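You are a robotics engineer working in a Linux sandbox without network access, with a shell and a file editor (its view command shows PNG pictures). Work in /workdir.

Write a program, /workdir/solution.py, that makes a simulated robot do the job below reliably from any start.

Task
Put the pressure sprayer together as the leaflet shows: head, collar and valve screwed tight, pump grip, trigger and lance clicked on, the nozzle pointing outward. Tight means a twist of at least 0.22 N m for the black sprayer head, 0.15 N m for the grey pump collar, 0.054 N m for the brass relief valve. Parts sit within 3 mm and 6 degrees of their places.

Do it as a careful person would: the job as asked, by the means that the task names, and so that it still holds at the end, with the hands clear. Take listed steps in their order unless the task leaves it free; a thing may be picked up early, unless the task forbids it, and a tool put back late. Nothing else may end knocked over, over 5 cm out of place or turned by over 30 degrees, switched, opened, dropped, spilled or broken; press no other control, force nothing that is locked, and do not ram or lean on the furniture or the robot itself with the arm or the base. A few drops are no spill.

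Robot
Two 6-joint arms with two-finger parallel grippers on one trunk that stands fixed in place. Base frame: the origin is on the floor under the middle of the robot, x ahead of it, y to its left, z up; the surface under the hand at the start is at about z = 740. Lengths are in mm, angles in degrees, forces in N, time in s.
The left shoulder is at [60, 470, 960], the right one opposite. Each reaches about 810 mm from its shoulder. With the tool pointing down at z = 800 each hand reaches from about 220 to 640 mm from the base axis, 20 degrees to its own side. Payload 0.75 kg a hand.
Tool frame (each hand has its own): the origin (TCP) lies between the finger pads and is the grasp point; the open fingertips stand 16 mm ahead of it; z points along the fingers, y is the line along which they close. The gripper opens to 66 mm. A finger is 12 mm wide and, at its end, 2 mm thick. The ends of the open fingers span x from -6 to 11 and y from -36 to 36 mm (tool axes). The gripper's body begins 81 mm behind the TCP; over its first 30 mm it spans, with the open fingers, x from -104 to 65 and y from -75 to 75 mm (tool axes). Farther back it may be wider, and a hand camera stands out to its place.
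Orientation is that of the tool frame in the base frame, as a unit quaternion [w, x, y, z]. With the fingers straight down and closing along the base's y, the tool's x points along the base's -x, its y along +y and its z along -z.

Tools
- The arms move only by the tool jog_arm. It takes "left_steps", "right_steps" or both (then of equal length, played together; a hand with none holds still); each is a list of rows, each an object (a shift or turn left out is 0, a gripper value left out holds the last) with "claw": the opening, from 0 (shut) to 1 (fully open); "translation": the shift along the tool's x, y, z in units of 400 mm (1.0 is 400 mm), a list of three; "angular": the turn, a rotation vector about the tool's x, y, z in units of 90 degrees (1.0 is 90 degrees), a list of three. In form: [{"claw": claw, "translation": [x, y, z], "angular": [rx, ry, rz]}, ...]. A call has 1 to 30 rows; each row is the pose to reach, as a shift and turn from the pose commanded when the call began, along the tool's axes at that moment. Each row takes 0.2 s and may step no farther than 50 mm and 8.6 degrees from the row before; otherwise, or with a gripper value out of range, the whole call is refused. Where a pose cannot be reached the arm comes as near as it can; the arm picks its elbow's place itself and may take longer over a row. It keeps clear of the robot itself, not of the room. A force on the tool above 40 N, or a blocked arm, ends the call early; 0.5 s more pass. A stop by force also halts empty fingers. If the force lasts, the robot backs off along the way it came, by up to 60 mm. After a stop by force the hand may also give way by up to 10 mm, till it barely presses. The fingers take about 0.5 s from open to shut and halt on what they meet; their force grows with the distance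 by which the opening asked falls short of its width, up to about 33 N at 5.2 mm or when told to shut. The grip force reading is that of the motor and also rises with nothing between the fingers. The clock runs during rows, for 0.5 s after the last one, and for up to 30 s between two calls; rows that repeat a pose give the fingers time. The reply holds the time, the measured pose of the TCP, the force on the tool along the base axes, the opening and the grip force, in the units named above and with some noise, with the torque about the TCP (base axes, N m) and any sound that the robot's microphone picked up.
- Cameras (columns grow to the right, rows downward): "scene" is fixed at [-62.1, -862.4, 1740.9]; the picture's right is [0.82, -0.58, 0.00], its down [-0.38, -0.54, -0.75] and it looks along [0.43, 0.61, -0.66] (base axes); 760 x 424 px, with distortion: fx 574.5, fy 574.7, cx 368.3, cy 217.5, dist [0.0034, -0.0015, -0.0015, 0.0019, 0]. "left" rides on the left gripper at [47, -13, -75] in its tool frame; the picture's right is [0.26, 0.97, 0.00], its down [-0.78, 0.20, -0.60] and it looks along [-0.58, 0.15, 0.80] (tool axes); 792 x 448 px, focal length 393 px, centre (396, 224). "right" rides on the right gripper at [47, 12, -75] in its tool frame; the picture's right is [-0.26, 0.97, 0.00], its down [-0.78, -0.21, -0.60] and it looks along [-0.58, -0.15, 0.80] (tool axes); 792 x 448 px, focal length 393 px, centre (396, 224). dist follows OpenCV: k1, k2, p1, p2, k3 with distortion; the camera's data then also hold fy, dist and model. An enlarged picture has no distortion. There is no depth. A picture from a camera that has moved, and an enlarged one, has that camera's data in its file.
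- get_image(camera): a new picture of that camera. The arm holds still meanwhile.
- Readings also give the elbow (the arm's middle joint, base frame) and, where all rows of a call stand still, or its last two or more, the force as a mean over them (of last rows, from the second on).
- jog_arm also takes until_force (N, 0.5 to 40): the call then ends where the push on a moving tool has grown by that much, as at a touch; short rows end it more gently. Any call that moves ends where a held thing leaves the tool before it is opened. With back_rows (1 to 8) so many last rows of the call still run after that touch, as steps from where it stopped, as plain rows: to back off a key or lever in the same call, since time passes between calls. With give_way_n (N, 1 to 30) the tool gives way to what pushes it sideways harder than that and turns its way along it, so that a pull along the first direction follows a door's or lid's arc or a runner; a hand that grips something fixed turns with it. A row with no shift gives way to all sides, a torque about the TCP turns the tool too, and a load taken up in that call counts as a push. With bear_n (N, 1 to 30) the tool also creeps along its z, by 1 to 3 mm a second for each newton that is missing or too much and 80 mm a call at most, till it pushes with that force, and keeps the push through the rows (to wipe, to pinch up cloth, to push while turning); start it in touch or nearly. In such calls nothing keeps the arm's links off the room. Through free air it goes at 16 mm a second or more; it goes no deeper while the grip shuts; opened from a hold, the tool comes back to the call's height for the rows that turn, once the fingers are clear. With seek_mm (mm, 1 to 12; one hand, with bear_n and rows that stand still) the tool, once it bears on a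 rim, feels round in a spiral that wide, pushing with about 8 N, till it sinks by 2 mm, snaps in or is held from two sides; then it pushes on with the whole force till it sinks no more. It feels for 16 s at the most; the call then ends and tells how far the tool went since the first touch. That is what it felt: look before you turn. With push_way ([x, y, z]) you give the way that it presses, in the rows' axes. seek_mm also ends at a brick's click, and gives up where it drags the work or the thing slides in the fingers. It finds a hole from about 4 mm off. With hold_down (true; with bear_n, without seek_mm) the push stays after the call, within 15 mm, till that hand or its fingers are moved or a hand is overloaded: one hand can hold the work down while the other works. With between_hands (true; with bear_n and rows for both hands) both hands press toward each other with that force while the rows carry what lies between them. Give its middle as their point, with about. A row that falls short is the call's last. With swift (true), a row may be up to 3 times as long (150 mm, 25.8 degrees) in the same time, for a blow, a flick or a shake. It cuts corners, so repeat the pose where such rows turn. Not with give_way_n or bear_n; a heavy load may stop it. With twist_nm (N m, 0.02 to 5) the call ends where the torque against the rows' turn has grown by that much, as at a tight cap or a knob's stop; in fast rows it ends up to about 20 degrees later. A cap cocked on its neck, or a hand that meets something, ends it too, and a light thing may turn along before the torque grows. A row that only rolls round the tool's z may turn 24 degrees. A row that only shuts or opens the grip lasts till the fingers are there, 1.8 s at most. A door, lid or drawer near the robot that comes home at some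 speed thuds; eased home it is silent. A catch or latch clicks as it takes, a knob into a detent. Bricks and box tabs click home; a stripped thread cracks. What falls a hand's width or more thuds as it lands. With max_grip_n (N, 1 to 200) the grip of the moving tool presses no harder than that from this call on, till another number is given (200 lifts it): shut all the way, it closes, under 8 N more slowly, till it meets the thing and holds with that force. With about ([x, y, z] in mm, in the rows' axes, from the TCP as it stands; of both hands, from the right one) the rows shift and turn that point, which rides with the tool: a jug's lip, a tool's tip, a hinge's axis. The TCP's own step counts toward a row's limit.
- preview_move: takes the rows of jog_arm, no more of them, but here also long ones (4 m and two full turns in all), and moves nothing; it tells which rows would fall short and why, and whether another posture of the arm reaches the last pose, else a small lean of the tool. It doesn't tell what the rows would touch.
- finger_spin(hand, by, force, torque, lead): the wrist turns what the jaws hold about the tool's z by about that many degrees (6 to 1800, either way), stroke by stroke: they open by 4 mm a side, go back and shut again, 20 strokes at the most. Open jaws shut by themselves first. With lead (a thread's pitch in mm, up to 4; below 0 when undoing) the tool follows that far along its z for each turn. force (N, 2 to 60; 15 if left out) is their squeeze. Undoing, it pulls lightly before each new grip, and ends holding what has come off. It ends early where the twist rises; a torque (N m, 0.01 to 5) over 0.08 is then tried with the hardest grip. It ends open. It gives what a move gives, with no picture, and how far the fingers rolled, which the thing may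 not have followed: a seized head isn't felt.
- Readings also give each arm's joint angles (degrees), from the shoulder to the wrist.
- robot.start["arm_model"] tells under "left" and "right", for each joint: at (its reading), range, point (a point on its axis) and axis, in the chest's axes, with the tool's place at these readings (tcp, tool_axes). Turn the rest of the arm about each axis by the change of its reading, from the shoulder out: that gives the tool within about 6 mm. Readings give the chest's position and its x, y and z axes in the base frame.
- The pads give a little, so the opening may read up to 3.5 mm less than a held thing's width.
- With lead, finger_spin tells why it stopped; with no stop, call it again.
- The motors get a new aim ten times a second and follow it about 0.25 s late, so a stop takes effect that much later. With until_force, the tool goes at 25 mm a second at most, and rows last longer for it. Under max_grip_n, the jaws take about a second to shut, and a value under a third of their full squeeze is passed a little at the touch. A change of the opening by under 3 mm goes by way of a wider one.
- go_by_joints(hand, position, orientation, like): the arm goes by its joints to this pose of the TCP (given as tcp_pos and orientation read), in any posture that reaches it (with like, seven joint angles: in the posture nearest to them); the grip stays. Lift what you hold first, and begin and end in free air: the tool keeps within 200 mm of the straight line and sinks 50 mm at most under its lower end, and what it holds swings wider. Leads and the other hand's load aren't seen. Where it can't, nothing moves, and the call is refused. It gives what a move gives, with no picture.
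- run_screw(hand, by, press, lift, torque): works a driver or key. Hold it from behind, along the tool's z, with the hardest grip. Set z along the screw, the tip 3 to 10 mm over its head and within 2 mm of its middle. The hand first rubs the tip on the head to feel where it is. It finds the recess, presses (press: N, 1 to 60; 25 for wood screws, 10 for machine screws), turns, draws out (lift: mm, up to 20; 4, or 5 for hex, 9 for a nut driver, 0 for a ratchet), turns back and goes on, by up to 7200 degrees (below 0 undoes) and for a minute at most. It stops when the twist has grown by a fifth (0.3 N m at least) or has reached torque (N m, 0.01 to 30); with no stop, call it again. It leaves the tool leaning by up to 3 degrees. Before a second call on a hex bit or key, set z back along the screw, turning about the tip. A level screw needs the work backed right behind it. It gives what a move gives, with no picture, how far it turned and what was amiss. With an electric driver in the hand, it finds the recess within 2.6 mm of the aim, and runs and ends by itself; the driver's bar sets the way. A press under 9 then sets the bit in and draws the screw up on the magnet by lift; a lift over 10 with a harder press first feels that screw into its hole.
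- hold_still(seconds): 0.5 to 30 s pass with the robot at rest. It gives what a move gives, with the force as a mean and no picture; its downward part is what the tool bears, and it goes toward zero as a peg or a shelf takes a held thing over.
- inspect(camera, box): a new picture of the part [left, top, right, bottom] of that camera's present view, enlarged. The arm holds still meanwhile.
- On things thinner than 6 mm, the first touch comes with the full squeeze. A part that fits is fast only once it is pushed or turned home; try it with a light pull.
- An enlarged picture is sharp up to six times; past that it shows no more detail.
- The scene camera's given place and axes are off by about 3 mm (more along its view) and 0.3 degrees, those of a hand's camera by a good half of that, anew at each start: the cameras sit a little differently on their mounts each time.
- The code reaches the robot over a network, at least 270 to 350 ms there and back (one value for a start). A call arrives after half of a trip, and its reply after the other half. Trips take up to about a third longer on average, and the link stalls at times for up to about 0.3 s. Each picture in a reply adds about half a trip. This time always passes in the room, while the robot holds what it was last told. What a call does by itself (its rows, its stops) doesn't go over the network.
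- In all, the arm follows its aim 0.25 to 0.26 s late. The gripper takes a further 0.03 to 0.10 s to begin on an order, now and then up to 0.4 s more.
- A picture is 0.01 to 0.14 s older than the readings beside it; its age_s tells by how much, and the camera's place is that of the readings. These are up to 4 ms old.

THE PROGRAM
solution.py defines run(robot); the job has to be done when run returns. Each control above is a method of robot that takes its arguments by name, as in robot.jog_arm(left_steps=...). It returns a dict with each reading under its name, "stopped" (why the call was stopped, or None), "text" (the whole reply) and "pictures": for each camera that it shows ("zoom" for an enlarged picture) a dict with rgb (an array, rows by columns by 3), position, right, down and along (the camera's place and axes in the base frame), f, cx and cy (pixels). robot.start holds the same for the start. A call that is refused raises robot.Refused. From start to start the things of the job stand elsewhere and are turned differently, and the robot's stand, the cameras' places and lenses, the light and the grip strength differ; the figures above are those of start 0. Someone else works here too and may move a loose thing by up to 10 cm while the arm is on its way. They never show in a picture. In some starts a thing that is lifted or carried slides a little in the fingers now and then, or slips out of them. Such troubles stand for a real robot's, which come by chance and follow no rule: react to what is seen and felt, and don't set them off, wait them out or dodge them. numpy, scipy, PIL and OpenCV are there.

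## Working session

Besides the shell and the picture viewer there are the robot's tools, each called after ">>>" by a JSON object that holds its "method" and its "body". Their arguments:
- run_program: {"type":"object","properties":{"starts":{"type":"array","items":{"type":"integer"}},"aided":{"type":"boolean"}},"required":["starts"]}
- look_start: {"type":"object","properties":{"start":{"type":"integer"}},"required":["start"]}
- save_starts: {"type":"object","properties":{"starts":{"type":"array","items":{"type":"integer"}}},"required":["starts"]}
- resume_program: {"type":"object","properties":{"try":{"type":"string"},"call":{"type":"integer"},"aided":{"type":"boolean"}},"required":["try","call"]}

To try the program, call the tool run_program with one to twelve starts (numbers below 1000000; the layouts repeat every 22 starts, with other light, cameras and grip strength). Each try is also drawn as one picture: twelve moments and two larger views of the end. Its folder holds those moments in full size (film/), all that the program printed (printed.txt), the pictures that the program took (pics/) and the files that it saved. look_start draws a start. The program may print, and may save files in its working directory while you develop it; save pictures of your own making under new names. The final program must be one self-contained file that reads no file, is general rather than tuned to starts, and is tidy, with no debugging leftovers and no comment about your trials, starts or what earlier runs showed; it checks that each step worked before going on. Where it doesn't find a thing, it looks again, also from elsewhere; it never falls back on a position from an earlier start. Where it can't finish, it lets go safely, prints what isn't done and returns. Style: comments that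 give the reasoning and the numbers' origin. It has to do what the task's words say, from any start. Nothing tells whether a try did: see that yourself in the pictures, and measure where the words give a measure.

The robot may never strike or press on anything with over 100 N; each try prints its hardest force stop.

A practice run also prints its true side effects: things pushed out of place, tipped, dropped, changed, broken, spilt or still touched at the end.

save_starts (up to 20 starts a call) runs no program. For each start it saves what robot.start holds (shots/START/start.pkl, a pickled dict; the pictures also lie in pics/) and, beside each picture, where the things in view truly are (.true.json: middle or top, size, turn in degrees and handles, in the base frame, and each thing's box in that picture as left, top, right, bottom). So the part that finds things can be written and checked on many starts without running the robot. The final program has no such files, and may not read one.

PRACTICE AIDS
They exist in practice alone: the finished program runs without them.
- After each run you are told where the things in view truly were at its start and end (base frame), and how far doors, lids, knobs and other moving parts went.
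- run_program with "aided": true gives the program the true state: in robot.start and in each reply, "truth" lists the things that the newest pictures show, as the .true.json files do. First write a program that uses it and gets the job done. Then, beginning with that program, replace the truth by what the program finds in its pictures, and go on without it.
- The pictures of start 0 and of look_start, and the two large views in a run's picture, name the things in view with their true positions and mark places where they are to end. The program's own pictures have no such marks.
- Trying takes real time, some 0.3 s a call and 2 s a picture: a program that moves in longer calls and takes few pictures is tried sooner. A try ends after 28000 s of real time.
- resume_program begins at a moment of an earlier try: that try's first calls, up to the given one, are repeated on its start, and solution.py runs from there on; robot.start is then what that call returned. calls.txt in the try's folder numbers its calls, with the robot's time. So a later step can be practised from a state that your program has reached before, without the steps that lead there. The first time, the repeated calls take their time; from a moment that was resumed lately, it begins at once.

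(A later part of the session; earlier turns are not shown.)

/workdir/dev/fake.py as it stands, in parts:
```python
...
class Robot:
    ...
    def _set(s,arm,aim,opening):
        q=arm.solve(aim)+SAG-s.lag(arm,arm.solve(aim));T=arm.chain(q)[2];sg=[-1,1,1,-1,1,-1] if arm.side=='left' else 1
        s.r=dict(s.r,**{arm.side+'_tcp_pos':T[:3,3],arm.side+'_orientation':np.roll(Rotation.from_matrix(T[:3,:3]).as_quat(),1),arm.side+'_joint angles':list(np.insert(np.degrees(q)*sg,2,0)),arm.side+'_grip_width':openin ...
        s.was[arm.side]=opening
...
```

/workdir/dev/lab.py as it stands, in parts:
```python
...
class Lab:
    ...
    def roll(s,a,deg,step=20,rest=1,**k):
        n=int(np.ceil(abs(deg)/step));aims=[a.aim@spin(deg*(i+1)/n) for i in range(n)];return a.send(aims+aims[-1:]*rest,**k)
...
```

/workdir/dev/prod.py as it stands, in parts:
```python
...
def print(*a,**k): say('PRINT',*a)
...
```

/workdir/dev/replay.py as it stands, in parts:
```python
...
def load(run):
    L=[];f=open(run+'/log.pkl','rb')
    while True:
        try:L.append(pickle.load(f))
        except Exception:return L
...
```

```bash
cd /workdir && cat src/50_fitting.py src/55_finding.py
```

```text
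# --------------------------------------------------------------------------------------
# Fitting the things' edges to pictures
# --------------------------------------------------------------------------------------

CAMERA_PLAY = {"left": 0.5, "right": 0.5, "scene": 1.0}     # mm left over after the calibration
CANDIDATES = 5                                              # picture edges kept for each model point


def in_sight(view, points, things):
    """Which points the view shows, hidden neither by these things nor by the robot."""
    eye = view.frame[:3, 3]
    pixels, depth = view.project(points)
    seen = view.shows(pixels, 2) & (depth > 15)
    if not seen.any():
        return seen
    rays = points - eye
    for thing in things:
        if thing.local is not None:
            frame = thing.pose_in(view)
            towards = carry(frame, thing.middle) - eye
            share = np.clip(rays @ towards / (rays ** 2).sum(1), 0, 1)
            near = seen & (norm(share[:, None] * rays - towards) < thing.radius + 1)
            if near.any():
                seen[near] = ~Placed(thing.shape, frame).hides(points[near], eye)
    if seen.any():
        seen[seen] = ~view.robot.hides(points[seen], eye, margin=0.8)
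    return seen


class Sighting:
    """One thing's visible edge points in one view, and the picture's edges within `reach` of each.

    offsets, strengths: how far along its normal (mm) each candidate lies, and how clear it is.
    slopes: how a point moves along its normal with the thing's twist about its middle.
    normals: those normals in the base frame.
    """

    def __init__(self, view, thing, things, reach):
        frame = thing.pose_in(view)
        eye = view.frame[:3, 3]
        grain = max(norm(carry(frame, thing.middle) - eye) / view.focal, reach / 24, 0.1)   # mm a pixel
        self.view, self.thing, self.grain = view, thing, grain
        rows = Placed(thing.shape, frame).edges(eye, max(2.5 * grain, min(thing.radius / 30, 8 * grain), 0.7))
        rows = rows[in_sight(view, rows[:, 0], things)]
        normals = np.cross(unit(rows[:, 0] - eye), rows[:, 1])
        rows, normals = rows[norm(normals) > 0.25], unit(normals[norm(normals) > 0.25])
        outward = (normals * rows[:, 2]).sum(1)
        self.points, self.normals = rows[:, 0], np.where(outward[:, None] < 0, -normals, normals)
        self.outline = outward != 0
        self.weights = np.where(self.outline, 1.0, 0.6)
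        arms, ways = carry(inverse(frame), self.points) - thing.middle, self.normals @ frame[:3, :3]
        self.slopes = np.c_[np.cross(arms, ways), ways]
        self.offsets = self.strengths = np.zeros((0, CANDIDATES))
        if len(rows):
            self.search(max(int(reach / grain) + 2, 5))

    def search(self, count):
        view, grain = self.view, self.grain
        sideways = np.cross(self.normals, unit(self.points - view.frame[:3, 3]))
        steps, lanes = np.arange(-count - 2, count + 3) * grain, np.arange(-2, 3) * grain
        spots = (self.points[:, None, None] + steps[:, None] * self.normals[:, None, None]
                 + lanes[:, None, None] * sideways[:, None, None])
        strip = view.sample(spots, grain)                       # point, lane, step, colour
        tone = np.log(strip + 14)       # contrast counts by ratio, except in the noise of the darkest tones
        line = tone.mean(1)
        across = norm(line[:, 2:] - line[:, :-2])
        along = norm(tone[:, 3:].mean(1) - tone[:, :2].mean(1))[:, 1:-1] * 2 / 3
        before, here, after = across[:, :-2], across[:, 1:-1], across[:, 2:]
        clear = here ** 2 / (here ** 2 + 0.07 ** 2 + 6 * along[:, 1:-1] ** 2) * (here / (here + 0.1)) ** 0.5
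        clear *= (here > before) & (here >= after)
        offsets = steps[2:-2] + grain * np.clip((after - before) / (4 * here - 2 * after - 2 * before + 1e-9), -1, 1)
        best = np.argsort(-clear * np.exp(-(offsets / steps[-1]) ** 2 / 2), axis=1)[:, :CANDIDATES]
        self.offsets, self.strengths = (np.take_along_axis(a, best, 1) for a in (offsets, clear))

    def matches(self):
        """For each point, from 0 to 1: whether a clear edge lies on it."""
        return (self.strengths * np.exp(-self.offsets ** 2 / (2 * max(0.4, self.grain) ** 2))).max(1, initial=0)


class Fit:
    """Moves things until their edges lie on those in the views.

    `doubts` gives for each thing the spread of its twist about its middle, in its own axes.
    The first view's camera is taken as true; the others may shift by their play.
    Afterwards `quality` is each thing's share of matched edge, and `sureness` its covariance.
    """

    def __init__(self, views, doubts, things):
        self.views, self.movers = [view for view in views if view is not None], list(doubts)
        self.things = [thing for thing in things if thing not in doubts] + self.movers
        plays = [np.full(3, CAMERA_PLAY[view.camera] if i else 0.01) for i, view in enumerate(self.views)]
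        self.spreads = np.concatenate([np.maximum(doubts[thing], 1e-4) for thing in self.movers] + plays)
        self.state, self.random = np.zeros(len(self.spreads)), np.random.default_rng(0)
        self.origins = [thing.local for thing in self.movers], [view.frame for view in self.views]
        reach = max(2.5 * norm(doubts[thing] * np.repeat([thing.radius / 2, 1], 3)) / 1.7 for thing in self.movers)
        reach = min(reach, 16.0) + 1.5
        try:
            while reach > 1.6:
                self.improve(reach, tries=48)
                reach /= 2
            self.improve(1.2, tries=1)
            self.sightings = self.look(1.2)
        finally:
            for view, frame in zip(self.views, self.origins[1]):
                view.frame = frame
        self.quality, self.sureness = {}, {}
        for i, thing in enumerate(self.movers):
            own = [s for s in self.sightings if s.thing is thing]
            self.quality[thing] = sum(s.matches() @ s.weights for s in own) / (sum(s.weights.sum() for s in own) + 5)
            self.sureness[thing] = self.covariance[6 * i:6 * i + 6, 6 * i:6 * i + 6]

    def look(self, reach):
        return [Sighting(view, thing, self.things, reach) for view in self.views for thing in self.movers]

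    def improve(self, reach, tries):
        """Robust least squares from several random beginnings at once; the best end is kept."""
        sightings, blocks = self.look(reach), []
        for s in sightings:
            blocks.append(np.zeros((len(s.points), len(self.state))))
            thing, view = 6 * self.movers.index(s.thing), 6 * len(self.movers) + 3 * self.views.index(s.view)
            blocks[-1][:, thing:thing + 6], blocks[-1][:, view:view + 3] = s.slopes, -s.normals
        slopes = np.vstack(blocks)
        offsets = np.vstack([s.offsets for s in sightings]).T[:, None].astype(np.float32)
        strengths = np.vstack([s.strengths * s.weights[:, None] for s in sightings]).T[:, None].astype(np.float32)
        finest = np.concatenate([np.full(len(s.points), max(0.25, 0.7 * s.grain)) for s in sightings])
        prior = self.spreads ** -2.0
        steps = self.random.normal(size=(tries, len(prior))) * self.spreads * 1.3
        steps[0] = 0
        steps /= np.maximum(1, np.sqrt(((steps @ slopes.T) ** 2).sum(1) / (len(slopes) + 1)) * 2.5 / reach)[:, None]
        for width in np.geomspace(reach / 3, max(reach / 12, 0.25), 8):
            variance = (np.maximum(width, finest) ** 2).astype(np.float32)
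            misses = offsets - (steps @ slopes.T).astype(np.float32)
            likely = strengths * np.exp(np.maximum(-misses ** 2 / (2 * variance), -30))
            total = likely.sum(0) + 0.15                # the chance that the true edge isn't seen
            trust = 0.15 / variance / total             # neighbouring points err together
            pull = (trust * (likely * misses).sum(0)) @ slopes - prior * (self.state + steps)
            curvature = (slopes.T * (trust * likely.sum(0))[:, None]) @ slopes + np.diag(prior)
            steps = steps + 1.3 * np.linalg.solve(curvature, pull[..., None])[..., 0]
        merit = 0.15 * np.log(likely.max(0, initial=0) + 0.15).sum(1) - (self.state + steps) ** 2 @ prior / 2
        self.state = self.state + steps[merit.argmax()]
        self.covariance = np.linalg.inv(curvature[merit.argmax()])
        twists, shifts = np.split(self.state, [6 * len(self.movers)])
        for thing, origin, twist in zip(self.movers, self.origins[0], twists.reshape(-1, 6)):
            thing.local = origin @ shift(*thing.middle) @ twist_pose(twist) @ shift(*-thing.middle)
        for view, origin, offset in zip(self.views, self.origins[1], shifts.reshape(-1, 3)):
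            view.frame = shift(*offset) @ origin


# --------------------------------------------------------------------------------------
# Finding things: the views vote by colour on a grid over the table, and edges decide
# --------------------------------------------------------------------------------------

CELL = 4.0
GRID_CORNER, GRID_CELLS = np.array([200.0, -640.0]), (160, 320)     # all that the hands can reach


def step_up(values, middle, width):
    return np.clip((values - middle) / width + 0.5, 0, 1)


class Tints:
    """A view's colours as logarithms against the bare board, which takes out light and colour cast.

    Pixels that show the robot don't count. `boards` keeps each camera's newest colour of the board.
    """

    def __init__(self, view, boards):
        self.view, size = view, view.rgb.shape[1::-1]
        spots = np.array(list(itertools.product(range(450, 700, 15), range(-330, 331, 15), [TABLE_Z])), float)
        spots = spots[in_sight(view, spots, [])]
        if len(spots) > 25:
            boards[view.camera] = np.median(view.sample(spots[:, None], 1.0)[:, 0], axis=0) + 1
        self.board = boards.get(view.camera, np.full(3, 255, np.float32))
        pixels = np.stack(np.meshgrid(*[np.arange(4, length, 8) for length in size]), -1)
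        rays, eye = view.rays(pixels.reshape(-1, 2)), view.frame[:3, 3]
        ends = eye + rays * ((eye[2] - TABLE_Z) / np.maximum(-rays[:, 2:], 0.05))
        self.hidden = view.robot.hides(ends, eye, margin=1.0).reshape(pixels.shape[:2]) | (view.camera not in boards)
        self.behind = ends.reshape(*pixels.shape[:2], 3)

    def free(self, backdrop=None):
        """1 in the pixels that count. `backdrop` tells what of the table's plane may lie behind them."""
        hidden = self.hidden | ~backdrop(self.behind) if backdrop else self.hidden
        return 1 - cv2.resize(cv2.dilate(hidden.astype(np.uint8), np.ones((3, 3))), self.view.rgb.shape[1::-1])

    def likeness(self, colour):
        """From 0 to 1. Wood gets yellower and a little redder as it gets darker; parts lie off that line."""
        red, green, blue = cv2.split(cv2.log(self.view.rgb / self.board + np.float32(0.03)))
        light = (red + green) / 2
        redness, yellowness = red - green, light - blue
        beyond_wood = redness - np.minimum(0.4 * yellowness, 0.4)
        teal = step_up(-beyond_wood, 0.13, 0.1)
        if colour == "teal":
            return teal * (yellowness < 0.3)
        if colour == "red":
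            return step_up(beyond_wood, 0.2, 0.16) * (light > -1.8)
        if colour == "yellow":
            return step_up(yellowness + 1.25 * light - np.clip(redness, 0, 0.2), 0.14, 0.2) * (beyond_wood < 0.05)
        if colour == "black":
            return step_up(-light - 0.9 * np.maximum(yellowness, 0), 0.6, 0.4) * (1 - teal)
        if colour == "pale":
            return step_up(-yellowness - 0.55 * light, 0.09, 0.08) * (1 - teal) * (beyond_wood < 0.1)
        return step_up(-yellowness, -0.08, 0.16)        # the board, against the table


def vote(tints, colour, heights, known=(), backdrop=None):
    """For each cell (x, y, height), the share of the views that show the colour there."""
    sums = np.zeros((len(heights), *GRID_CELLS, 2), np.float32)
    for tint in tints:
        view, free = tint.view, tint.free(backdrop)
        for thing in known:
            pixels, depth = view.project(carry(thing.pose_in(view), thing.skin))
            if (depth > 20).any():
                outline = cv2.convexHull(pixels[depth > 20].astype(np.int32))
                cv2.polylines(cv2.fillConvexPoly(free, outline, 0), [outline], True, 0, 5)
        layers = cv2.blur(np.dstack([tint.likeness(colour) * free, free]).astype(np.float32), (3, 3))
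        lens = np.array([[view.focal, 0, view.centre[0]], [0, view.focal, view.centre[1]], [0, 0, 1]])
        for total, height in zip(sums, heights):
            cells = np.array([[0, CELL, GRID_CORNER[0]], [CELL, 0, GRID_CORNER[1]], [0, 0, height], [0, 0, 1]])
            warp = lens @ inverse(view.frame)[:3] @ cells
            ahead = np.add.outer(warp[2, 1] * np.arange(GRID_CELLS[0]), warp[2, 0] * np.arange(GRID_CELLS[1])) > 20 - warp[2, 2]
            seen = cv2.warpPerspective(layers, warp, GRID_CELLS[::-1], flags=cv2.INTER_LINEAR | cv2.WARP_INVERSE_MAP)
            cv2.add(total, seen, total, ahead.view(np.uint8))
    return np.moveaxis(sums[..., 0] / (sums[..., 1] + 0.7), 0, -1)


def best_views(views, thing, things, count):
    """The views that show the thing largest and most whole, from differing sides."""
    points = carry(thing.pose, thing.skin[::len(thing.skin) // 12])
    others = [other for other in things if other is not thing]
    ways = np.array([view.frame[:3, 3] - thing.centre for view in views])
    worth = np.array([in_sight(view, points, others).mean() ** 2 * view.focal for view in views]) / norm(ways)
    chosen = []
    while len(chosen) < count and worth.max() > 0:
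        chosen.append(views[worth.argmax()])
        way, worth[worth.argmax()] = ways[worth.argmax()], 0
        worth *= np.clip(0.3 + norm(unit(ways) - unit(way)), 0, 1)
    return chosen


class World:
    """The parts and the board, and where they are."""

    def __init__(self):
        self.parts = {part.name: part for part in make_parts()}
        self.fixtures = {fixture.name: fixture for fixture in make_fixtures()}
        self.board = self.fixtures["board"]

    @property
    def things(self):
        return [thing for thing in [*self.parts.values(), *self.fixtures.values()] if thing.local is not None]

    def off_board(self, points):
        """How far the points lie outside the board's outline."""
        return (abs(carry(inverse(self.board.local), points)[..., :2]) - self.board.skin[:, :2].max(0)).max(-1)

    def ground(self, points, margin=0.0):
        return TABLE_Z + BOARD_THICKNESS * (self.off_board(points) < margin)

    def clearance(self, spots, ignore):
        """How far, seen from above, each spot is from the things on the table."""
        skins = [carry(thing.pose, thing.skin[::5]) for thing in self.things if thing not in ignore and thing.radius < 150]
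        return np.min([norm(spots[:, None, :2] - skin[:, :2]).min(1) for skin in skins], axis=0)

    def find_board(self, tints):
        """Slides the board's outline over the votes: pale wood inside it, the table's outside."""
        top = TABLE_Z + BOARD_THICKNESS
        votes, best = vote(tints, "board", [top])[..., 0], -np.inf
        cells = np.stack(np.meshgrid(np.arange(-70, 71) * CELL, np.arange(-125, 126) * CELL, 0, indexing="ij"), -1)
        for yaw in np.arange(-12, 12.1, 1.0):
            self.board.local = spin(yaw)
            outside = self.off_board(cells[:, :, 0])
            inner, outer = (-20 < outside) & (outside < -2), (2 < outside) & (outside < 20)
            contrast = cv2.filter2D(votes, -1, inner / inner.sum() - outer / outer.sum(), borderType=cv2.BORDER_REPLICATE)
            if contrast.max() > best:
                cell = np.array(np.unravel_index(contrast.argmax(), contrast.shape))
                best, guess = contrast.max(), shift(*(GRID_CORNER + cell * CELL), top) @ spin(yaw)
        self.board.local = guess

    def fit_board(self, views):
        if Fit(views, {self.board: spread([0, 0, 0.5], np.array([4, 4, 0]))}, []).quality[self.board] < 0.3:
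            raise Trouble("the kit's board is not to be seen")
        for fixture in self.fixtures.values():
            fixture.local = self.board.local

    def on_table(self, points):
        """The table reaches 350 mm from the board's middle towards the robot, and 590 to each side."""
        x, y, _ = np.moveaxis(carry(inverse(self.board.local), points), -1, 0)
        return (x > -340) & (abs(y) < 570) & (x < np.where((y > 80) & (y < 450), 250, 168))

    def guesses(self, part, tints):
        """The likeliest ways for the part to stand or lie where its colour shows."""
        known = [thing for thing in self.things if thing is not part and thing.radius < 150]
        heights = np.arange(TABLE_Z + 2, TABLE_Z + 2 * part.radius + 20, CELL)
        cells = np.stack(np.meshgrid(*map(np.arange, GRID_CELLS), 0, indexing="ij"), -1) * CELL + np.r_[GRID_CORNER, 0]
        backdrop = self.on_table if part.colour == "pale" else None     # the wall and the leaflet are pale too
        votes = vote(tints, part.colour, heights, known, backdrop) * self.on_table(cells)
        heat = cv2.GaussianBlur((votes ** 3).sum(2), (0, 0), part.radius / CELL / 4)
        inside, around = part.probes()
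        reach = np.linspace(-1, 1, 11) * (part.radius / 3 + 6)
        found = []
        for _ in range(3):
            cell = np.array(np.unravel_index(heat.argmax(), heat.shape))
            cv2.circle(heat, cell[::-1].tolist(), int(part.radius / CELL / 2 + 4), 0, -1)
            spots = np.array(list(itertools.product(reach, reach, [0]))) + np.r_[GRID_CORNER + cell * CELL, 0]
            spots[:, 2] = self.ground(spots)
            for rest in part.rests(4 if part.turned else 14):
                means = []
                for probes in (inside, around):
                    index = ((spots[:, None] + carry(rest, probes) - np.r_[GRID_CORNER, heights[0]]) / CELL).round()
                    means.append(votes.take(np.ravel_multi_index(index.astype(int).T, votes.shape, "clip")).mean(0))
                merit = means[0] - 0.7 * means[1]
                found.append((merit.max() * (1.25 if rest[2, 2] > 0.99 else 1), shift(*spots[merit.argmax()]) @ rest))
        found.sort(key=lambda guess: -guess[0])
        return [frame for merit, frame in found[:12] if merit > max(0.6 * found[0][0], 0.03)]

    def try_pose(self, part, frame, views, doubt=3.0):
        """Fits the part from this guess, and returns how well it matches."""
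        part.local, part.arm = frame, None
        views = best_views(views, part, self.things, 5)
        if not views:
            return 0.0
        # A part stands square unless it lies on its side or on the board's edge.
        outside = self.off_board(carry(frame, part.skin))
        lean = 0.5 if abs(frame[2, 2]) > 0.999 and (outside.max() < -4 or outside.min() > 4) else 9.0
        doubts = {part: spread([lean, lean, 0 if part.turned else 6], np.array([doubt, doubt, 2.5]))}
        return Fit(views, doubts, self.things).quality[part]

    def find(self, part, tints):
        """Looks for the part in these views. Returns how well it matches where it was put."""
        views, best = [tint.view for tint in tints], (0.0, None)
        if part.name in HOLDERS:
            best = self.try_pose(part, self.board.local @ HOLDERS[part.name], views, 1.5), part.local
        if best[0] < FOUND:
            for rank, guess in enumerate(self.guesses(part, tints)):
                quality = self.try_pose(part, guess, views) - 0.004 * rank
                if quality > best[0]:
                    best = quality, part.local
                if rank == 0 and quality > FOUND + 0.1 and part.local[2, 2] > 0.99 and part.turned:
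                    break
        part.local = best[1] if best[0] > FOUND else None
        return best[0]


FOUND = 0.33
```

```bash
cd /workdir && cat dev/prod.py dev/hook.py dev/o.py; sed -n 1,80p dev/replay.py
```

```text
# ---- hooks for the production job ----
import functools,traceback
RESUME=None;STOP_AFTER=None;SHOTS=True
def print(*a,**k): say('PRINT',*a)
def _name(x):
    if isinstance(x,Thing):return x.name
    if isinstance(x,Arm):return x.side[0].upper()
    if isinstance(x,(float,np.floating)):return '%.2f'%x
    if isinstance(x,(int,str,bool,np.integer,np.bool_)):return str(x)
    if isinstance(x,(list,tuple)) and x and isinstance(x[0],(Thing,Arm)):return '['+','.join(map(_name,x))+']'
    if isinstance(x,Plan):return 'plan(%s c%.1f h%.0f pitch%.0f roll%s yaw%.0f)'%(x.arm.side[0],x.cost,x.hold.height,np.degrees(np.arcsin(-x.grasp[2,2])),'0' if x.grasp[2,0]<=1e-6 else '180',x.yaw)
    return ''
_depth=[0]
def trace(cls,name,after=None,quiet=False):
    f=cls.__dict__[name];static=isinstance(f,staticmethod);f=getattr(cls,name)
    @functools.wraps(f)
    def g(*a,**k):
        lab=name+'('+' '.join(x for x in [_name(x) for x in a]+['%s=%s'%(n,_name(v)) for n,v in k.items() if _name(v)] if x)+')'
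        if not quiet:say('.'*_depth[0]+lab)
        _depth[0]+=1;t0=time.process_time()
        try:r=f(*a,**k)
        except Exception as e:
            _depth[0]-=1
            if not getattr(e,'_said',0):say('.'*_depth[0]+'!!',lab,type(e).__name__,e);e._said=1
            raise
        _depth[0]-=1;x=after(r,*a,**k) if after else '';dt=time.process_time()-t0
        if _name(r) or x or (quiet and dt>2):say('.'*_depth[0]+(lab if quiet else name),'->',_name(r),x or '','cpu%.0f'%dt if dt>2 else '')
        return r
    setattr(cls,name,staticmethod(g) if static else g)
def _tru(n):
    k={'flask':'flask','head':'head','collar':'collar','grip':'grip','rod':'rod','barrel':'barrel'}.get(n,n);t=truth(k)
    return '' if not t else 'true %s y%d t%d%s'%([round(v,1) for v in t['centre']],t['yaw'],t['tilt'],'' if t['n']>=_st['n']-2 else '(old)')
def _where(p): return 'None' if p.local is None else '%s t%.0f'%(p.centre.round(1),angle_between(p.pose[:3,2],UP))
def _off(sp,p):
    o=sp.offset(p);return 'off%s tilt%.1f yaw%.0f'%(o[:3,3].round(1),angle_between(o[:3,2],UP),heading(o[:3,0]))
_fits=[]
_fit_init=Fit.__init__
def _fi(s,*a):_fit_init(s,*a);s.locals=[t.local for t in s.movers];_fits.append(s);del _fits[:-4]
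Fit.__init__=_fi
def _showfit(F,label):
    keep=[t.local for t in F.movers]
    for t,l in zip(F.movers,F.locals):t.local=l
    if SHOTS:
        for v,o in zip(F.views,F.state[6*len(F.movers):].reshape(-1,3)):wshot(v,F.movers,F.things,label,shift(*o)@v.frame)
    for t,l in zip(F.movers,keep):t.local=l
    return ' '.join('%s q%.2f d%s r%s'%(t.name,F.quality[t],F.state[6*i+3:6*i+6].round(1),np.degrees(F.state[6*i:6*i+3]).round(1)) for i,t in enumerate(F.movers))+' '+''.join(v.camera[0] for v in F.views)
def wshot(view,things,occ,label,frame):
    import copy
    view=copy.copy(view);view.frame=frame;h,w=view.rgb.shape[:2];s=384/w
    im=cv2.resize(np.ascontiguousarray(view.rgb[:,:,::-1]),(384,217),interpolation=cv2.INTER_AREA);im=(255*(im/255)**.75).astype(np.uint8)
    for t in things:
        S=Sighting(view,t,occ,1.2)
        for p,m in zip(view.project(S.points)[0],S.matches()):
            q=np.clip((p+.5)*s-.5,-999,9999);cv2.circle(im,(int(q[0]*16),int(q[1]*16)),10,(0,255,0) if m>.3 else (255,0,255),-1,cv2.LINE_AA,4)
    if view.frame[2,1]>0:im=np.ascontiguousarray(im[::-1,::-1])
    l='%d %s %s'%(_st['n'],view.camera[0],label);cv2.putText(im,l,(2,12),0,.42,(0,0,0),3);cv2.putText(im,l,(2,12),0,.42,(0,255,255),1)
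    _shots.append(1);cv2.imwrite('shot_%04d_%03d.jpg'%(_st['n'],len(_shots)),im)
trace(Eyes,'fit',lambda r,s,v,d:_showfit(_fits[-1],'+'.join(t.name for t in d)),True)
trace(Eyes,'search',lambda r,s,v,t,*a:_showfit(max([f for f in _fits if t in f.quality],key=lambda f:f.quality[t]),'search '+t.name),True)
trace(Eyes,'survey',lambda r,s:'\n'+'\n'.join('   %s %s %s'%(p.name,_where(p),_tru(p.name)) for p in s.world.parts.values()))
trace(Eyes,'seek',lambda r,s,p,*a:_where(p)+' '+_tru(p.name));trace(Eyes,'confirm');trace(World,'find',None,True)
trace(Hands,'grasp',lambda r,s,p,*a:r and 'w%.1f q%s'%(r.arm.width,np.degrees(r.arm.joints).round()));trace(Hands,'release');trace(Hands,'put');trace(Hands,'put_aside');trace(Hands,'turn_over')
trace(Pilot,'travel',None,True);trace(Pilot,'watch',lambda r,s,arm,P,*a,**k:'az%.0f el%.0f d%.0f'%(lambda w:(heading(w),np.degrees(np.arcsin(-unit(w)[2])),norm(w)))(P.mean(0)-arm.camera_at(arm.joints)[:3,3]),True);trace(Pilot,'park',None,True)
def _settled(r,s,target,tol,point=PADS,tries=8):
    m=s.miss(target,point,s.joints);return 'miss%s %.1fdeg'%(m[3:].round(1),np.degrees(norm(m[:3]))) if norm(m/tol)>1 or tol[3]<1.05 else ''
trace(Arm,'settle',_settled,True)
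trace(Sprayer,'locate',lambda r,s,a:'%s y%.0f %s %s'%(s.frame()[:3,3].round(1),heading(s.frame()[:3,0]),_tru('flask'),_tru('head') if s.head in s.fitted else ''),True);trace(Sprayer,'look_at',lambda r,s,p,a:_off(s,p)+' '+_tru(p.name),True)
trace(Screwer,'strokes',lambda r,s,*a:'M%.2f'%s.arm.reading('moment')[2],True);trace(Screwer,'tighten',None,True);trace(Screwer,'gap',lambda r,s:_tru(s.part.name),True);trace(Screwer,'turn_sprayer');trace(Job,'face',None,True)
trace(Job,'hold_over');trace(Job,'enter');trace(Job,'hook');trace(Job,'recover');trace(Job,'finish');trace(Job,'is_on_sprayer')
trace(Job,'measure',lambda r,s,arm,h,b:'rel%s tilt%.1f'%((arm.load.pose-s.sprayer.place(arm.load,h,b))[:3,3].round(1),angle_between(arm.load.pose[:3,2],UP)),True)
trace(Job,'lower',lambda r,s,arm,*a:_off(s.sprayer,arm.load),True);trace(Job,'click',lambda r,s,arm,*a:_off(s.sprayer,arm.load),True)
_pg=plan_grasps
def plan_grasps(*a,**k):
    t0=time.process_time();r=_pg(*a,**k)
    if len(a)<5 and sys._getframe(1).f_code.co_name=='take':say('.'*_depth[0]+'plans',*map(_name,r[:2]),'cpu%.0f'%(time.process_time()-t0))
    return r
def job_state(job): return dict(yaw=job.yaw,clicked=[p.name for p in job.clicked],fitted=[p.name for p in job.sprayer.fitted],boards=job.eyes.boards,snaps=job.rig.link.snaps,rng=job.pilot.random,pic=_st['pic'],readings={k:v for k,v in job.rig.link.readings.items() if k not in('pictures','left','right','scene','zoom')})
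def job_restore(job,S):
    restore(job.rig,job.world,S);X=S['extra'];P=job.world.parts
    job.yaw=X['yaw'];job.clicked={P[n] for n in X['clicked']};job.sprayer.fitted=[P[n] for n in X['fitted']];job.eyes.boards=X['boards'];job.rig.link.snaps=X['snaps'];job.pilot.random=X['rng'];job.rig.link.readings=X['readings']
_do=Job.do
class Enough(Exception):pass
def _do2(s,part):
    checkpoint(part.name,s.rig,s.world,job_state(s));t0,n0,c0=_st['t'],_st['n'],time.process_time();_do(s,part)
    say('DONE',part.name,'%.0fs %d calls cpu%.0f'%(_st['t']-t0,_st['n']-n0,time.process_time()-c0))
    if part.name==STOP_AFTER:raise Enough()
Job.do=_do2
_run=run
def run(robot):
    spy=Spy(robot)
    if RESUME:
        S=pickle.load(open(glob.glob('/workdir/runs/%s*/cp_%s.pkl'%RESUME)[0],'rb'));spy.start=pickle.load(open(S['start'],'rb'));_st.update(n=S['n'],start=S['start'])
        def go(job):
            job_restore(job,S)
            if 'left_tcp_pos' in robot.start:job.rig.link.readings=robot.start
            P=list(job.world.parts.values())
            for p in P[P.index(job.world.parts[RESUME[1]]):]:job.do(p)
        Job.run=go
    else:
        _st['start']='/workdir/cache/'+_key(robot.start)+'_start.pkl';pickle.dump(dict(robot.start),open(_st['start'],'wb'))
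    try:_run(spy)
    except Enough:pass
    except Exception:say('CRASH',traceback.format_exc())
    say('END cpu %.0f'%time.process_time())

# ---- dev hooks ----
import sys, pickle, time, builtins
np.set_printoptions(suppress=True,precision=2,linewidth=190)
_t0=time.time();_out=open('out.txt','w',buffering=1);_log=open('log.pkl','wb');_st={'n':0,'pic':0,'truth':{},'t':0}
def say(*a): builtins.print('[%d p%d %.0fs]'%(_st['n'],time.time()-_t0,_st['t']),*a,file=_out)
def short(r): return ' | '.join(l for l in r['text'].split('\n') if not l.startswith(('left_','right_','chest','t:','taken')) and 'joints allow' not in l and 'times; it has' not in l)
class Spy:
    def __init__(s,robot):
        s._r=robot;s.start=robot.start;s.Refused=robot.Refused;s._rec('start',{},robot.start)
    def _rec(s,name,k,r):
        _st['t']=r.get('t',_st['t'])
        for t in r.get('truth') or []: _st['truth'][t['name']]=dict(t,n=_st['n'])
        d={a:b for a,b in r.items() if a not in('pictures','left','right','scene','zoom')}
        d['pictures']={c:dict({a:b for a,b in p.items() if a!='rgb'},file='%03d_%s.png'%(_st['pic'],c)) for c,p in r.get('pictures',{}).items()}
        pickle.dump((name,k,d),_log);_log.flush()
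    def __getattr__(s,name):
        def f(**k):
            _st['n']+=1;r=getattr(s._r,name)(**k)
            if r.get('pictures'):_st['pic']+=1
            s._rec(name,k,r)
            if short(r) or r['stopped']:say('  <',name,r['stopped'] or '',short(r))
            return r
        return f
def truth(n):
    for k,t in _st['truth'].items():
        if n in k:return t
def tsay(*ns): say('  TRUE',*['%s %s y%d t%d%s;'%(n,[int(v) for v in truth(n)['centre']],truth(n)['yaw'],truth(n)['tilt'],'' if truth(n)['n']==_st['n'] else '(old)') for n in ns if truth(n)])
import os,glob,json
def _key(start): return '%d_%d_%d'%tuple(np.round(np.array(start['pictures']['scene']['position'])*10))
def state_of(rig,W): return dict(err={c:rig.errors_of(c).copy() for c in rig.first},arms={s:(a.aim,a.slack,a.opening,a.load and a.load.name) for s,a in rig.arms.items()},
    things={t.name:t.local for t in [*W.parts.values(),*W.fixtures.values()]})
def restore(rig,W,S,arms=True):
    for c,e in S['err'].items():rig.errors_of(c)[:]=e
    for t in [*W.parts.values(),*W.fixtures.values()]:t.local=S['things'][t.name]
    if arms:
        for s,a in rig.arms.items():
            a.aim,a.slack,a.opening,l=S['arms'][s];a.load=l and W.parts[l]
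            if l:a.load.arm=a
def checkpoint(label,rig,W,extra=None):
    pickle.dump(dict(state_of(rig,W),n=_st['n'],start=_st['start'],extra=extra),open('cp_%s.pkl'%label,'wb'));say('CHECKPOINT',label,'call',_st['n'])
def begin(robot,resume=None):
    """rig, world, extra; from a checkpoint or the cache"""
    spy=Spy(robot);W=World()
    if resume:
        S=pickle.load(open('/workdir/runs/%s/cp_%s.pkl'%resume,'rb'));now=spy.start;spy.start=pickle.load(open(S['start'],'rb'));rig=Rig(spy)
        _st.update(n=S['n'],start=S['start']);restore(rig,W,S)
        if 'left_tcp_pos' in now:rig.link.readings=now
        else:rig.link.call('hold_still',seconds=.5)
        return rig,W,S['extra']
    rig=Rig(spy);f='/workdir/cache/'+_key(robot.start);_st['start']=f+'_start.pkl';pickle.dump({k:v for k,v in robot.start.items()},open(_st['start'],'wb'))
    for arm in rig.arms.values():
        q=arm.joints_for(mirrored(arm,*PARKED));arm.follow([q]);arm.go(q)
    if os.path.exists(f+'.pkl'):restore(rig,W,pickle.load(open(f+'.pkl','rb')),False);return rig,W,None
    V=[rig.look('scene')]+[rig.zoom('scene',P,190) for P in ([800,-150,860],[520,250,750],[520,-250,750])]
    for arm in rig.arms.values():
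        for s in SURVEY:arm.follow([arm.joints_for(mirrored(arm,*s))],rest=1);V.append(rig.look(arm.side))
        arm.follow([arm.joints_for(mirrored(arm,*PARKED))])
    V=[v for v in V if v];n,pts=calibrate(rig,V);tints=[Tints(v) for v in V];W.find_board(tints);pts=pts[W.on_table(pts)];level(rig,V,pts,W.ground(pts));W.fit_board(V)
    say(n,[(n,round(W.find(W.parts[n],tints),2)) for n in 'flask head seal rod lance barrel strainer grip collar trigger valve'.split()])
    pickle.dump(state_of(rig,W),open(f+'.pkl','wb'));return rig,W,None
_shots=[]
def shot(view,things,occ,label='',focus=None,rad=None,size=300,frame=None):
    if view is None:return
    import copy
    view=copy.copy(view)
    if frame is not None:view.frame=frame
    c=carry(things[0].pose_in(view),things[0].middle) if focus is None else focus;u,d=view.project(c);r=(rad or things[0].radius*1.2)*view.focal/d;s=size/2/r
    sg=-1 if view.frame[2,1]>0 else 1
    M=np.array([[sg*s,0,size/2-sg*s*u[0]],[0,sg*s,size/2-sg*s*u[1]]]);src=np.ascontiguousarray(view.rgb[:,:,::-1])
    if s<.7:src=cv2.GaussianBlur(src,(0,0),min(.4/s,5))
    im=cv2.warpAffine(src,M,(size,size),flags=cv2.INTER_CUBIC);im=(255*(im/255)**.75).astype(np.uint8)
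    for t in things:
        S=Sighting(view,t,occ,1.2)
        for p,m in zip(view.project(S.points)[0],S.matches()):
            q=np.clip(M@np.r_[p,1],-999,9999);cv2.circle(im,(int(q[0]*16),int(q[1]*16)),10,(0,255,0) if m>.3 else (255,0,255),-1,cv2.LINE_AA,4)
    l='%d %s %s'%(_st['n'],view.camera[0],label);cv2.putText(im,l,(2,12),0,.42,(0,0,0),3);cv2.putText(im,l,(2,12),0,.42,(0,255,255),1)
    _shots.append(1);cv2.imwrite('shot_%03d_%d.jpg'%(len(_shots),_st['n']),im)
def show(fit,label='',focus=None,rad=None):
    for v,o in zip(fit.views,fit.state[6*len(fit.movers):].reshape(-1,3)):shot(v,fit.movers,fit.things,label,focus,rad,frame=shift(*o)@v.frame)
    say('  fit',label,*['%s q%.2f d%s r%s sd%s'%(t.name,fit.quality[t],fit.state[6*i+3:6*i+6].round(1),np.degrees(fit.state[6*i:6*i+3]).round(1),np.sqrt(np.diag(fit.sureness[t]))[3:].round(1)) for i,t in enumerate(fit.movers)],'cam',fit.state[6*len(fit.movers)+3:].round(1))
import sys,glob,re
from mont import mont
a=sys.argv[1:];r=sorted(glob.glob('runs/%s*'%(a[0] if a and a[0]!='-' else '')))[-1];lo=int(a[1]) if len(a)>1 else 0;hi=int(a[2]) if len(a)>2 else 10**6
n=0
for l in open(r+'/out.txt'):
    m=re.match(r'\[(\d+) p\d+ (\d+)s\]',l)
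    if m:n=int(m[1]);l=m[1]+l[m.end():]
    if lo<=n<=hi:print(re.sub(r'(\d)\.([ \]])',r'\1\2',re.sub(r' +',' ',l.rstrip()).replace('[ ','[').replace(' ]',']')).replace('-0 ','0 ').replace('-0]','0]').replace(' r[0 0 0]','')[:230])
f=[x for x in sorted(glob.glob(r+'/shot_*.jpg')) if lo<=int(x.split('shot_')[1][:4])<=hi][-int(a[3]) if len(a)>3 else -16:]
if f:mont(f,'v/a.png',min(4,len(f)))
import pickle,cv2,numpy as np,glob,sys
from core import *
from mont import mont,plot
np.set_printoptions(suppress=True,precision=2,linewidth=190)
def load(run):
    L=[];f=open(run+'/log.pkl','rb')
    while True:
        try:L.append(pickle.load(f))
        except Exception:return L
def withpics(run,r):
    r=dict(r);r['pictures']={c:dict(p,rgb=cv2.imread(picfile(run,p['file']))[:,:,::-1]) for c,p in r['pictures'].items()};return r
class Fake:
    def __init__(s,start):s.start=start
def views_of(run,L,rig,lo=1,hi=9999):
    V={}
    for n,k,r in L[1:]:
        if 'left_tcp_pos' in r:rig.link.readings=r
        for c,p in r['pictures'].items():
            i=int(p['file'].split('_')[0])
            if lo<=i<=hi:V[i]=View(rig,k['camera'],withpics(run,r)['pictures'][c])
    return V
def open_run(run):
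    L=load(run);rig=Rig(Fake(withpics(run,L[0][2])))
    try:
        e=pickle.load(open(run+'/cal.pkl','rb'))
        for c in e:rig.errors_of(c)[:]=e[c]
    except FileNotFoundError:pass
    return L,rig

_files={}
def picfile(run,f):
    i=int(f.split('_')[0]) if isinstance(f,str) else f
    if i==0:return run+'/pics/'+f
    if run not in _files:_files[run]=sorted(glob.glob(run+'/pics/*.png'),key=lambda x:int(x.split('/')[-1].split('_')[0]));_files[run]=_files[run][len(pickle.load(open(run+'/log.pkl','rb'))[2]['pictures']):]
    return _files[run][i-1]
def rectify(v,O,ex,ey,xr,yr,s,step=5,gamma=1):
    xs=np.arange(xr[0],xr[1],1/s);ys=np.arange(yr[1],yr[0],-1/s)
    P=np.asarray(O)+xs[None,:,None]*ex+ys[:,None,None]*ey;u=v.project(P)[0].astype(np.float32)
    im=cv2.remap(v.rgb[:,:,::-1],u[...,0],u[...,1],cv2.INTER_CUBIC);im=(255*(im/255)**gamma).astype(np.uint8);g=im.copy()
    for x in np.arange(np.ceil(xr[0]/step)*step,xr[1],step):cv2.line(g,(int(round((x-xr[0])*s)),0),(int(round((x-xr[0])*s)),9999),(255,0,0) if x%(2*step)==0 else (255,255,0))
    for y in np.arange(np.ceil(yr[0]/step)*step,yr[1],step):cv2.line(g,(0,int(round((yr[1]-y)*s))),(9999,int(round((yr[1]-y)*s))),(255,0,0) if y%(2*step)==0 else (255,255,0))
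    im=cv2.addWeighted(im,.72,g,.28,0)
    for x in np.arange(np.ceil(xr[0]/step/2)*step*2,xr[1],step*2):cv2.putText(im,'%d'%x,(int((x-xr[0])*s)-6,10),0,.35,(255,0,0))
    for y in np.arange(np.ceil(yr[0]/step/2)*step*2,yr[1],step*2):cv2.putText(im,'%d'%y,(0,int((yr[1]-y)*s)+4),0,.35,(255,0,0))
    return im
def hcat(ims):
    h=max(i.shape[0] for i in ims);return np.hstack([np.pad(i,((0,h-i.shape[0]),(0,2),(0,0))) for i in ims])
def vcat(ims):
    w=max(i.shape[1] for i in ims);return np.vstack([np.pad(i,((0,2),(0,w-i.shape[1]),(0,0))) for i in ims])
def draw(view,things,occ=None,size=400,focus=None,margin=1.15,gamma=.8,flip=True,shiftcam=None,rad=None):
    """crop round the focus with model edges as dots"""
    occ=occ if occ is not None else things;focus=things[0] if focus is None else focus
    c=carry(focus.pose_in(view),focus.middle) if hasattr(focus,'middle') else np.asarray(focus,float);u,d=view.project(c);r=(rad or focus.radius*margin)*view.focal/d;s=size/2/r
    sg=-1 if flip and view.frame[2,1]>0 else 1
    M=np.array([[sg*s,0,size/2-sg*s*u[0]],[0,sg*s,size/2-sg*s*u[1]]]);src=view.rgb[:,:,::-1]
    if s<.7:src=cv2.GaussianBlur(src,(0,0),.4/s)
    im=cv2.warpAffine(np.ascontiguousarray(src),M,(size,size),flags=cv2.INTER_CUBIC);im=(255*(im/255)**gamma).astype(np.uint8)
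    for t in things:
        S=Sighting(view,t,occ,1.2)
        for p,m,o in zip(view.project(S.points)[0],S.matches(),S.outline):
            q=M@np.r_[p,1];cv2.circle(im,(int(q[0]*16),int(q[1]*16)),14,((0,255,0) if o else (255,255,0)) if m>.3 else (255,0,255),-1,cv2.LINE_AA,4)
    return im
def truths(L,upto=10**9):
    T={}
    for n,k,r in L[:upto+1]:
        for t in r.get('truth') or []:T[t['name']]=t
    return lambda n:next((t for k,t in T.items() if n in k),None)
def surveyed(run):
    L,rig=open_run(run);V=list(views_of(run,L,rig,1,26).values());T=truths(L,52)
    e,pts=pickle.load(open(run+'/cal2.pkl','rb'))
    for c in e:rig.errors_of(c)[:]=e[c]
    for v in V:v.place(rig)
    W=World();tints=[Tints(v) for v in V];W.find_board(tints);pts=pts[W.on_table(pts)];level(rig,V,pts,W.ground(pts));W.fit_board(V)
    return L,rig,V,T,W,tints
def crop(view,c,rad,size,img=None):
    u,d=view.project(c);s=size/2/(rad*view.focal/d);sg=-1 if view.frame[2,1]>0 else 1
    return cv2.warpAffine(np.ascontiguousarray(view.rgb[:,:,::-1] if img is None else img),np.array([[sg*s,0,size/2-sg*s*u[0]],[0,sg*s,size/2-sg*s*u[1]]]),(size,size))
def at_cp(run,label):
    """rig, world and the run's views, with the state of that checkpoint"""
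    S=pickle.load(open('runs/%s/cp_%s.pkl'%(run,label),'rb'));rig=Rig(Fake(pickle.load(open(S['start'],'rb'))));W=World()
```

```bash
cd /workdir && cat > dev/t_body.py <<'E'
from replay import *
import re
for run in sorted(glob.glob('runs/03[67]*')):
    L=load(run);last=None
    for i,(n,k,r) in enumerate(L):
        if 'robot' in r['text'] and ('body' in r['text'] or 'reach' in r['text']):
            l=[x for x in r['text'].split('\n') if 'reach' in x or 'body' in x]
            print(run[5:],i,n,list(k)[:1],np.round(r['left_joint angles']),np.round(r['right_joint angles']),np.round(r['left_tcp_pos']),np.round(r['right_tcp_pos']),re.sub(r'\s+',' ',' '.join(l))[:40 if last else 400]);last=1
E
./py dev/t_body.py | awk 'NR<6 || NR%4==0' | cut -c1-520 | head -30
```

```text
037_start44 81 jog_arm ['right_steps'] [-28. -17.   0. 107.   1.  89.  -5.] [ 82.  26.   0. 121. -81.  58. 141.] [ 301.  598. 1062.] [ 281. -116.  847.] right hand out of reach, approached as far as the arm can: row 1 (row 1: the arm would meet the robot's body; short by 9.0 mm and 0.0 degrees)
037_start44 83 jog_arm ['right_steps'] [-28. -17.   0. 107.   1.  89.  -5.] [ 80.  34.   0. 121. -87.  56. 150.] [ 301.  598. 1062.] [ 290. -122.  795.] right hand out of reach, approached as f
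037_start44 84 jog_arm ['right_steps'] [-28. -17.   0. 107.   1.  89.  -5.] [ 80.  34.   0. 121. -88.  55. 150.] [ 301.  597. 1062.] [ 291. -122.  794.] right hand out of reach, approached as f
037_start44 85 jog_arm ['right_steps'] [-28. -17.   0. 107.   1.  89.  -5.] [ 80.  35.   0. 121. -88.  55. 150.] [ 300.  597. 1062.] [ 291. -122.  794.] right hand out of reach, approached as f
037_start44 86 jog_arm ['right_steps'] [-28. -17.   0. 107.   1.  89.  -5.] [ 80.  35.   0. 121. -88.  55. 150.] [ 300.  597. 1062.] [ 291. -122.  794.] right hand out of reach, approached as f
037_start44 89 jog_arm ['right_steps'] [-28. -17.   0. 107.   1.  89.  -5.] [ 80.  35.   0. 121. -88.  55. 150.] [ 300.  597. 1062.] [ 292. -122.  794.] right hand out of reach, approached as f
037_start44 94 jog_arm ['right_steps'] [-28. -17.   0. 108.   1.  89.  -5.] [ 79.  35.   0. 121. -88.  55. 150.] [ 300.  597. 1062.] [ 292. -122.  794.] right hand out of reach, approached as f
037_start44 98 jog_arm ['right_steps'] [-28. -17.   0. 108.   1.  89.  -5.] [ 79.  35.   0. 121. -88.  55. 150.] [ 300.  597. 1062.] [ 292. -122.  794.] right hand out of reach, approached as f
037_start44 121 jog_arm ['right_steps'] [-28. -18.   0. 108.   1.  89.  -5.] [ 80.  30.   0. 122. -79.  54. 137.] [ 299.  597. 1064.] [ 284. -135.  807.] right hand out of reach, approached as f
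037_start44 126 jog_arm ['right_steps'] [-28. -18.   0. 108.   1.  89.  -5.] [ 79.  34.   0. 121. -86.  54. 147.] [ 298.  597. 1064.] [ 289. -124.  790.] right hand out of reach, approached as f
037_start44 130 jog_arm ['right_steps'] [-28. -18.   0. 108.   1.  89.  -5.] [ 79.  34.   0. 121. -86.  54. 147.] [ 298.  597. 1064.] [ 289. -124.  790.] right hand out of reach, approached as f
037_start44 135 jog_arm ['right_steps'] [-28. -18.   0. 108.   1.  89.  -5.] [ 79.  34.   0. 121. -87.  54. 147.] [ 298.  597. 1064.] [ 290. -123.  790.] right hand out of reach, approached as f
037_start44 139 jog_arm ['right_steps'] [-28. -18.   0. 108.   1.  89.  -5.] [ 79.  35.   0. 121. -87.  54. 147.] [ 298.  597. 1065.] [ 290. -123.  790.] right hand out of reach, approached as f
037_start44 204 jog_arm ['right_steps'] [  31.   17.    0.   96.   44.   72. -101.] [ 86.  62.   0.  55. -91. 100. -64.] [358. 141. 964.] [297.  46. 932.] right hand out of reach, approached as f
```

```bash
cd /workdir && cat > dev/t_body.py <<'E'
from replay import *
import re
for run in sorted(glob.glob('runs/0[23]*')):
    try:L=load(run)
    except Exception:continue
    lastq=None
    for i,(n,k,r) in enumerate(L):
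        if "robot's body" in r['text']:
            l=[x for x in r['text'].split('\n') if 'body' in x][0];side=l.split()[0];q=np.round(r[side+'_joint angles'])
            if lastq is not None and abs(q-lastq).max()<6:continue
            lastq=q
            R=Rotation.from_quat(np.roll(r[side+'_orientation'],-1)).as_matrix();p=np.array(r[side+'_tcp_pos'])
            print(run[5:],i,side,q,'tcp',p.round(),'wrist',(p-200*R[:,2]).round(),'elbow',np.round(r[side+'_elbow']),re.sub(r'.*can: ','',l)[:120])
E
./py dev/t_body.py | cut -c1-320 | head -30
```

```text
037_start44 81 right [ 82.  26.   0. 121. -81.  58. 141.] tcp [ 281. -116.  847.] wrist [ 109. -126.  949.] elbow [  86. -285. 1202.] row 1 (row 1: the arm would meet the robot's body; short by 9.0 mm and 0.0 degrees)
037_start44 83 right [ 80.  34.   0. 121. -87.  56. 150.] tcp [ 290. -122.  795.] wrist [ 121. -132.  901.] elbow [  99. -255. 1174.] row 6 (row 6: the arm would meet the robot's body; short by 4.0 mm and 0.0 degrees)
037_start44 121 right [ 80.  30.   0. 122. -79.  54. 137.] tcp [ 284. -135.  807.] wrist [ 122. -133.  925.] elbow [  97. -271. 1189.] row 11 (row 11: the arm would meet the robot's body; short by 20.0 mm and 7.0 degrees)
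037_start44 123 right [ 80.  34.   0. 121. -86.  54. 147.] tcp [ 289. -124.  790.] wrist [ 123. -133.  901.] elbow [ 100. -255. 1174.] row 6 (row 6: the arm would meet the robot's body; short by 7.0 mm and 2.0 degrees)
037_start44 201 right [ 85.  63.   0.  55. -92. 100. -63.] tcp [299.  47. 928.] wrist [104.  89. 908.] elbow [  83. -177. 1045.] row 2 (row 2: the arm would meet the robot's body; short by 5.0 mm and 0.0 degrees)
037_start61 583 right [ 75.  26.   0. 122. -64.  57.  72.] tcp [ 295. -186.  817.] wrist [ 150. -140.  946.] elbow [ 109. -290. 1203.] row 25 (row 25: the arm would meet the robot's body; short by 8.0 mm and 4.0 degrees)
037_start61 607 right [ 89.  52.   0.  65. -50.  80.  70.] tcp [220.  44. 837.] wrist [ 70.  70. 966.] elbow [  65. -198. 1100.] row 12 (row 12: the arm would meet the robot's body; short by 4.0 mm and 0.0 degrees)
```

```bash
cd /workdir && ls runs/037_start44 | grep -v shot_ | head -30; ls runs/037_start44/film | head -20
```

```text
calls.txt
cp_barrel.pkl
cp_collar.pkl
cp_flask.pkl
cp_grip.pkl
cp_head.pkl
cp_rod.pkl
cp_seal.pkl
cp_strainer.pkl
cp_valve.pkl
film
film.png
log.pkl
out.txt
pics
printed.txt
solution.py
00_0s.png
01_36s.png
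02_71s.png
03_168s.png
04_231s.png
05_322s.png
06_455s.png
07_624s.png
08_818s.png
09_1008s.png
10_1180s.png
11_1355s.png
```

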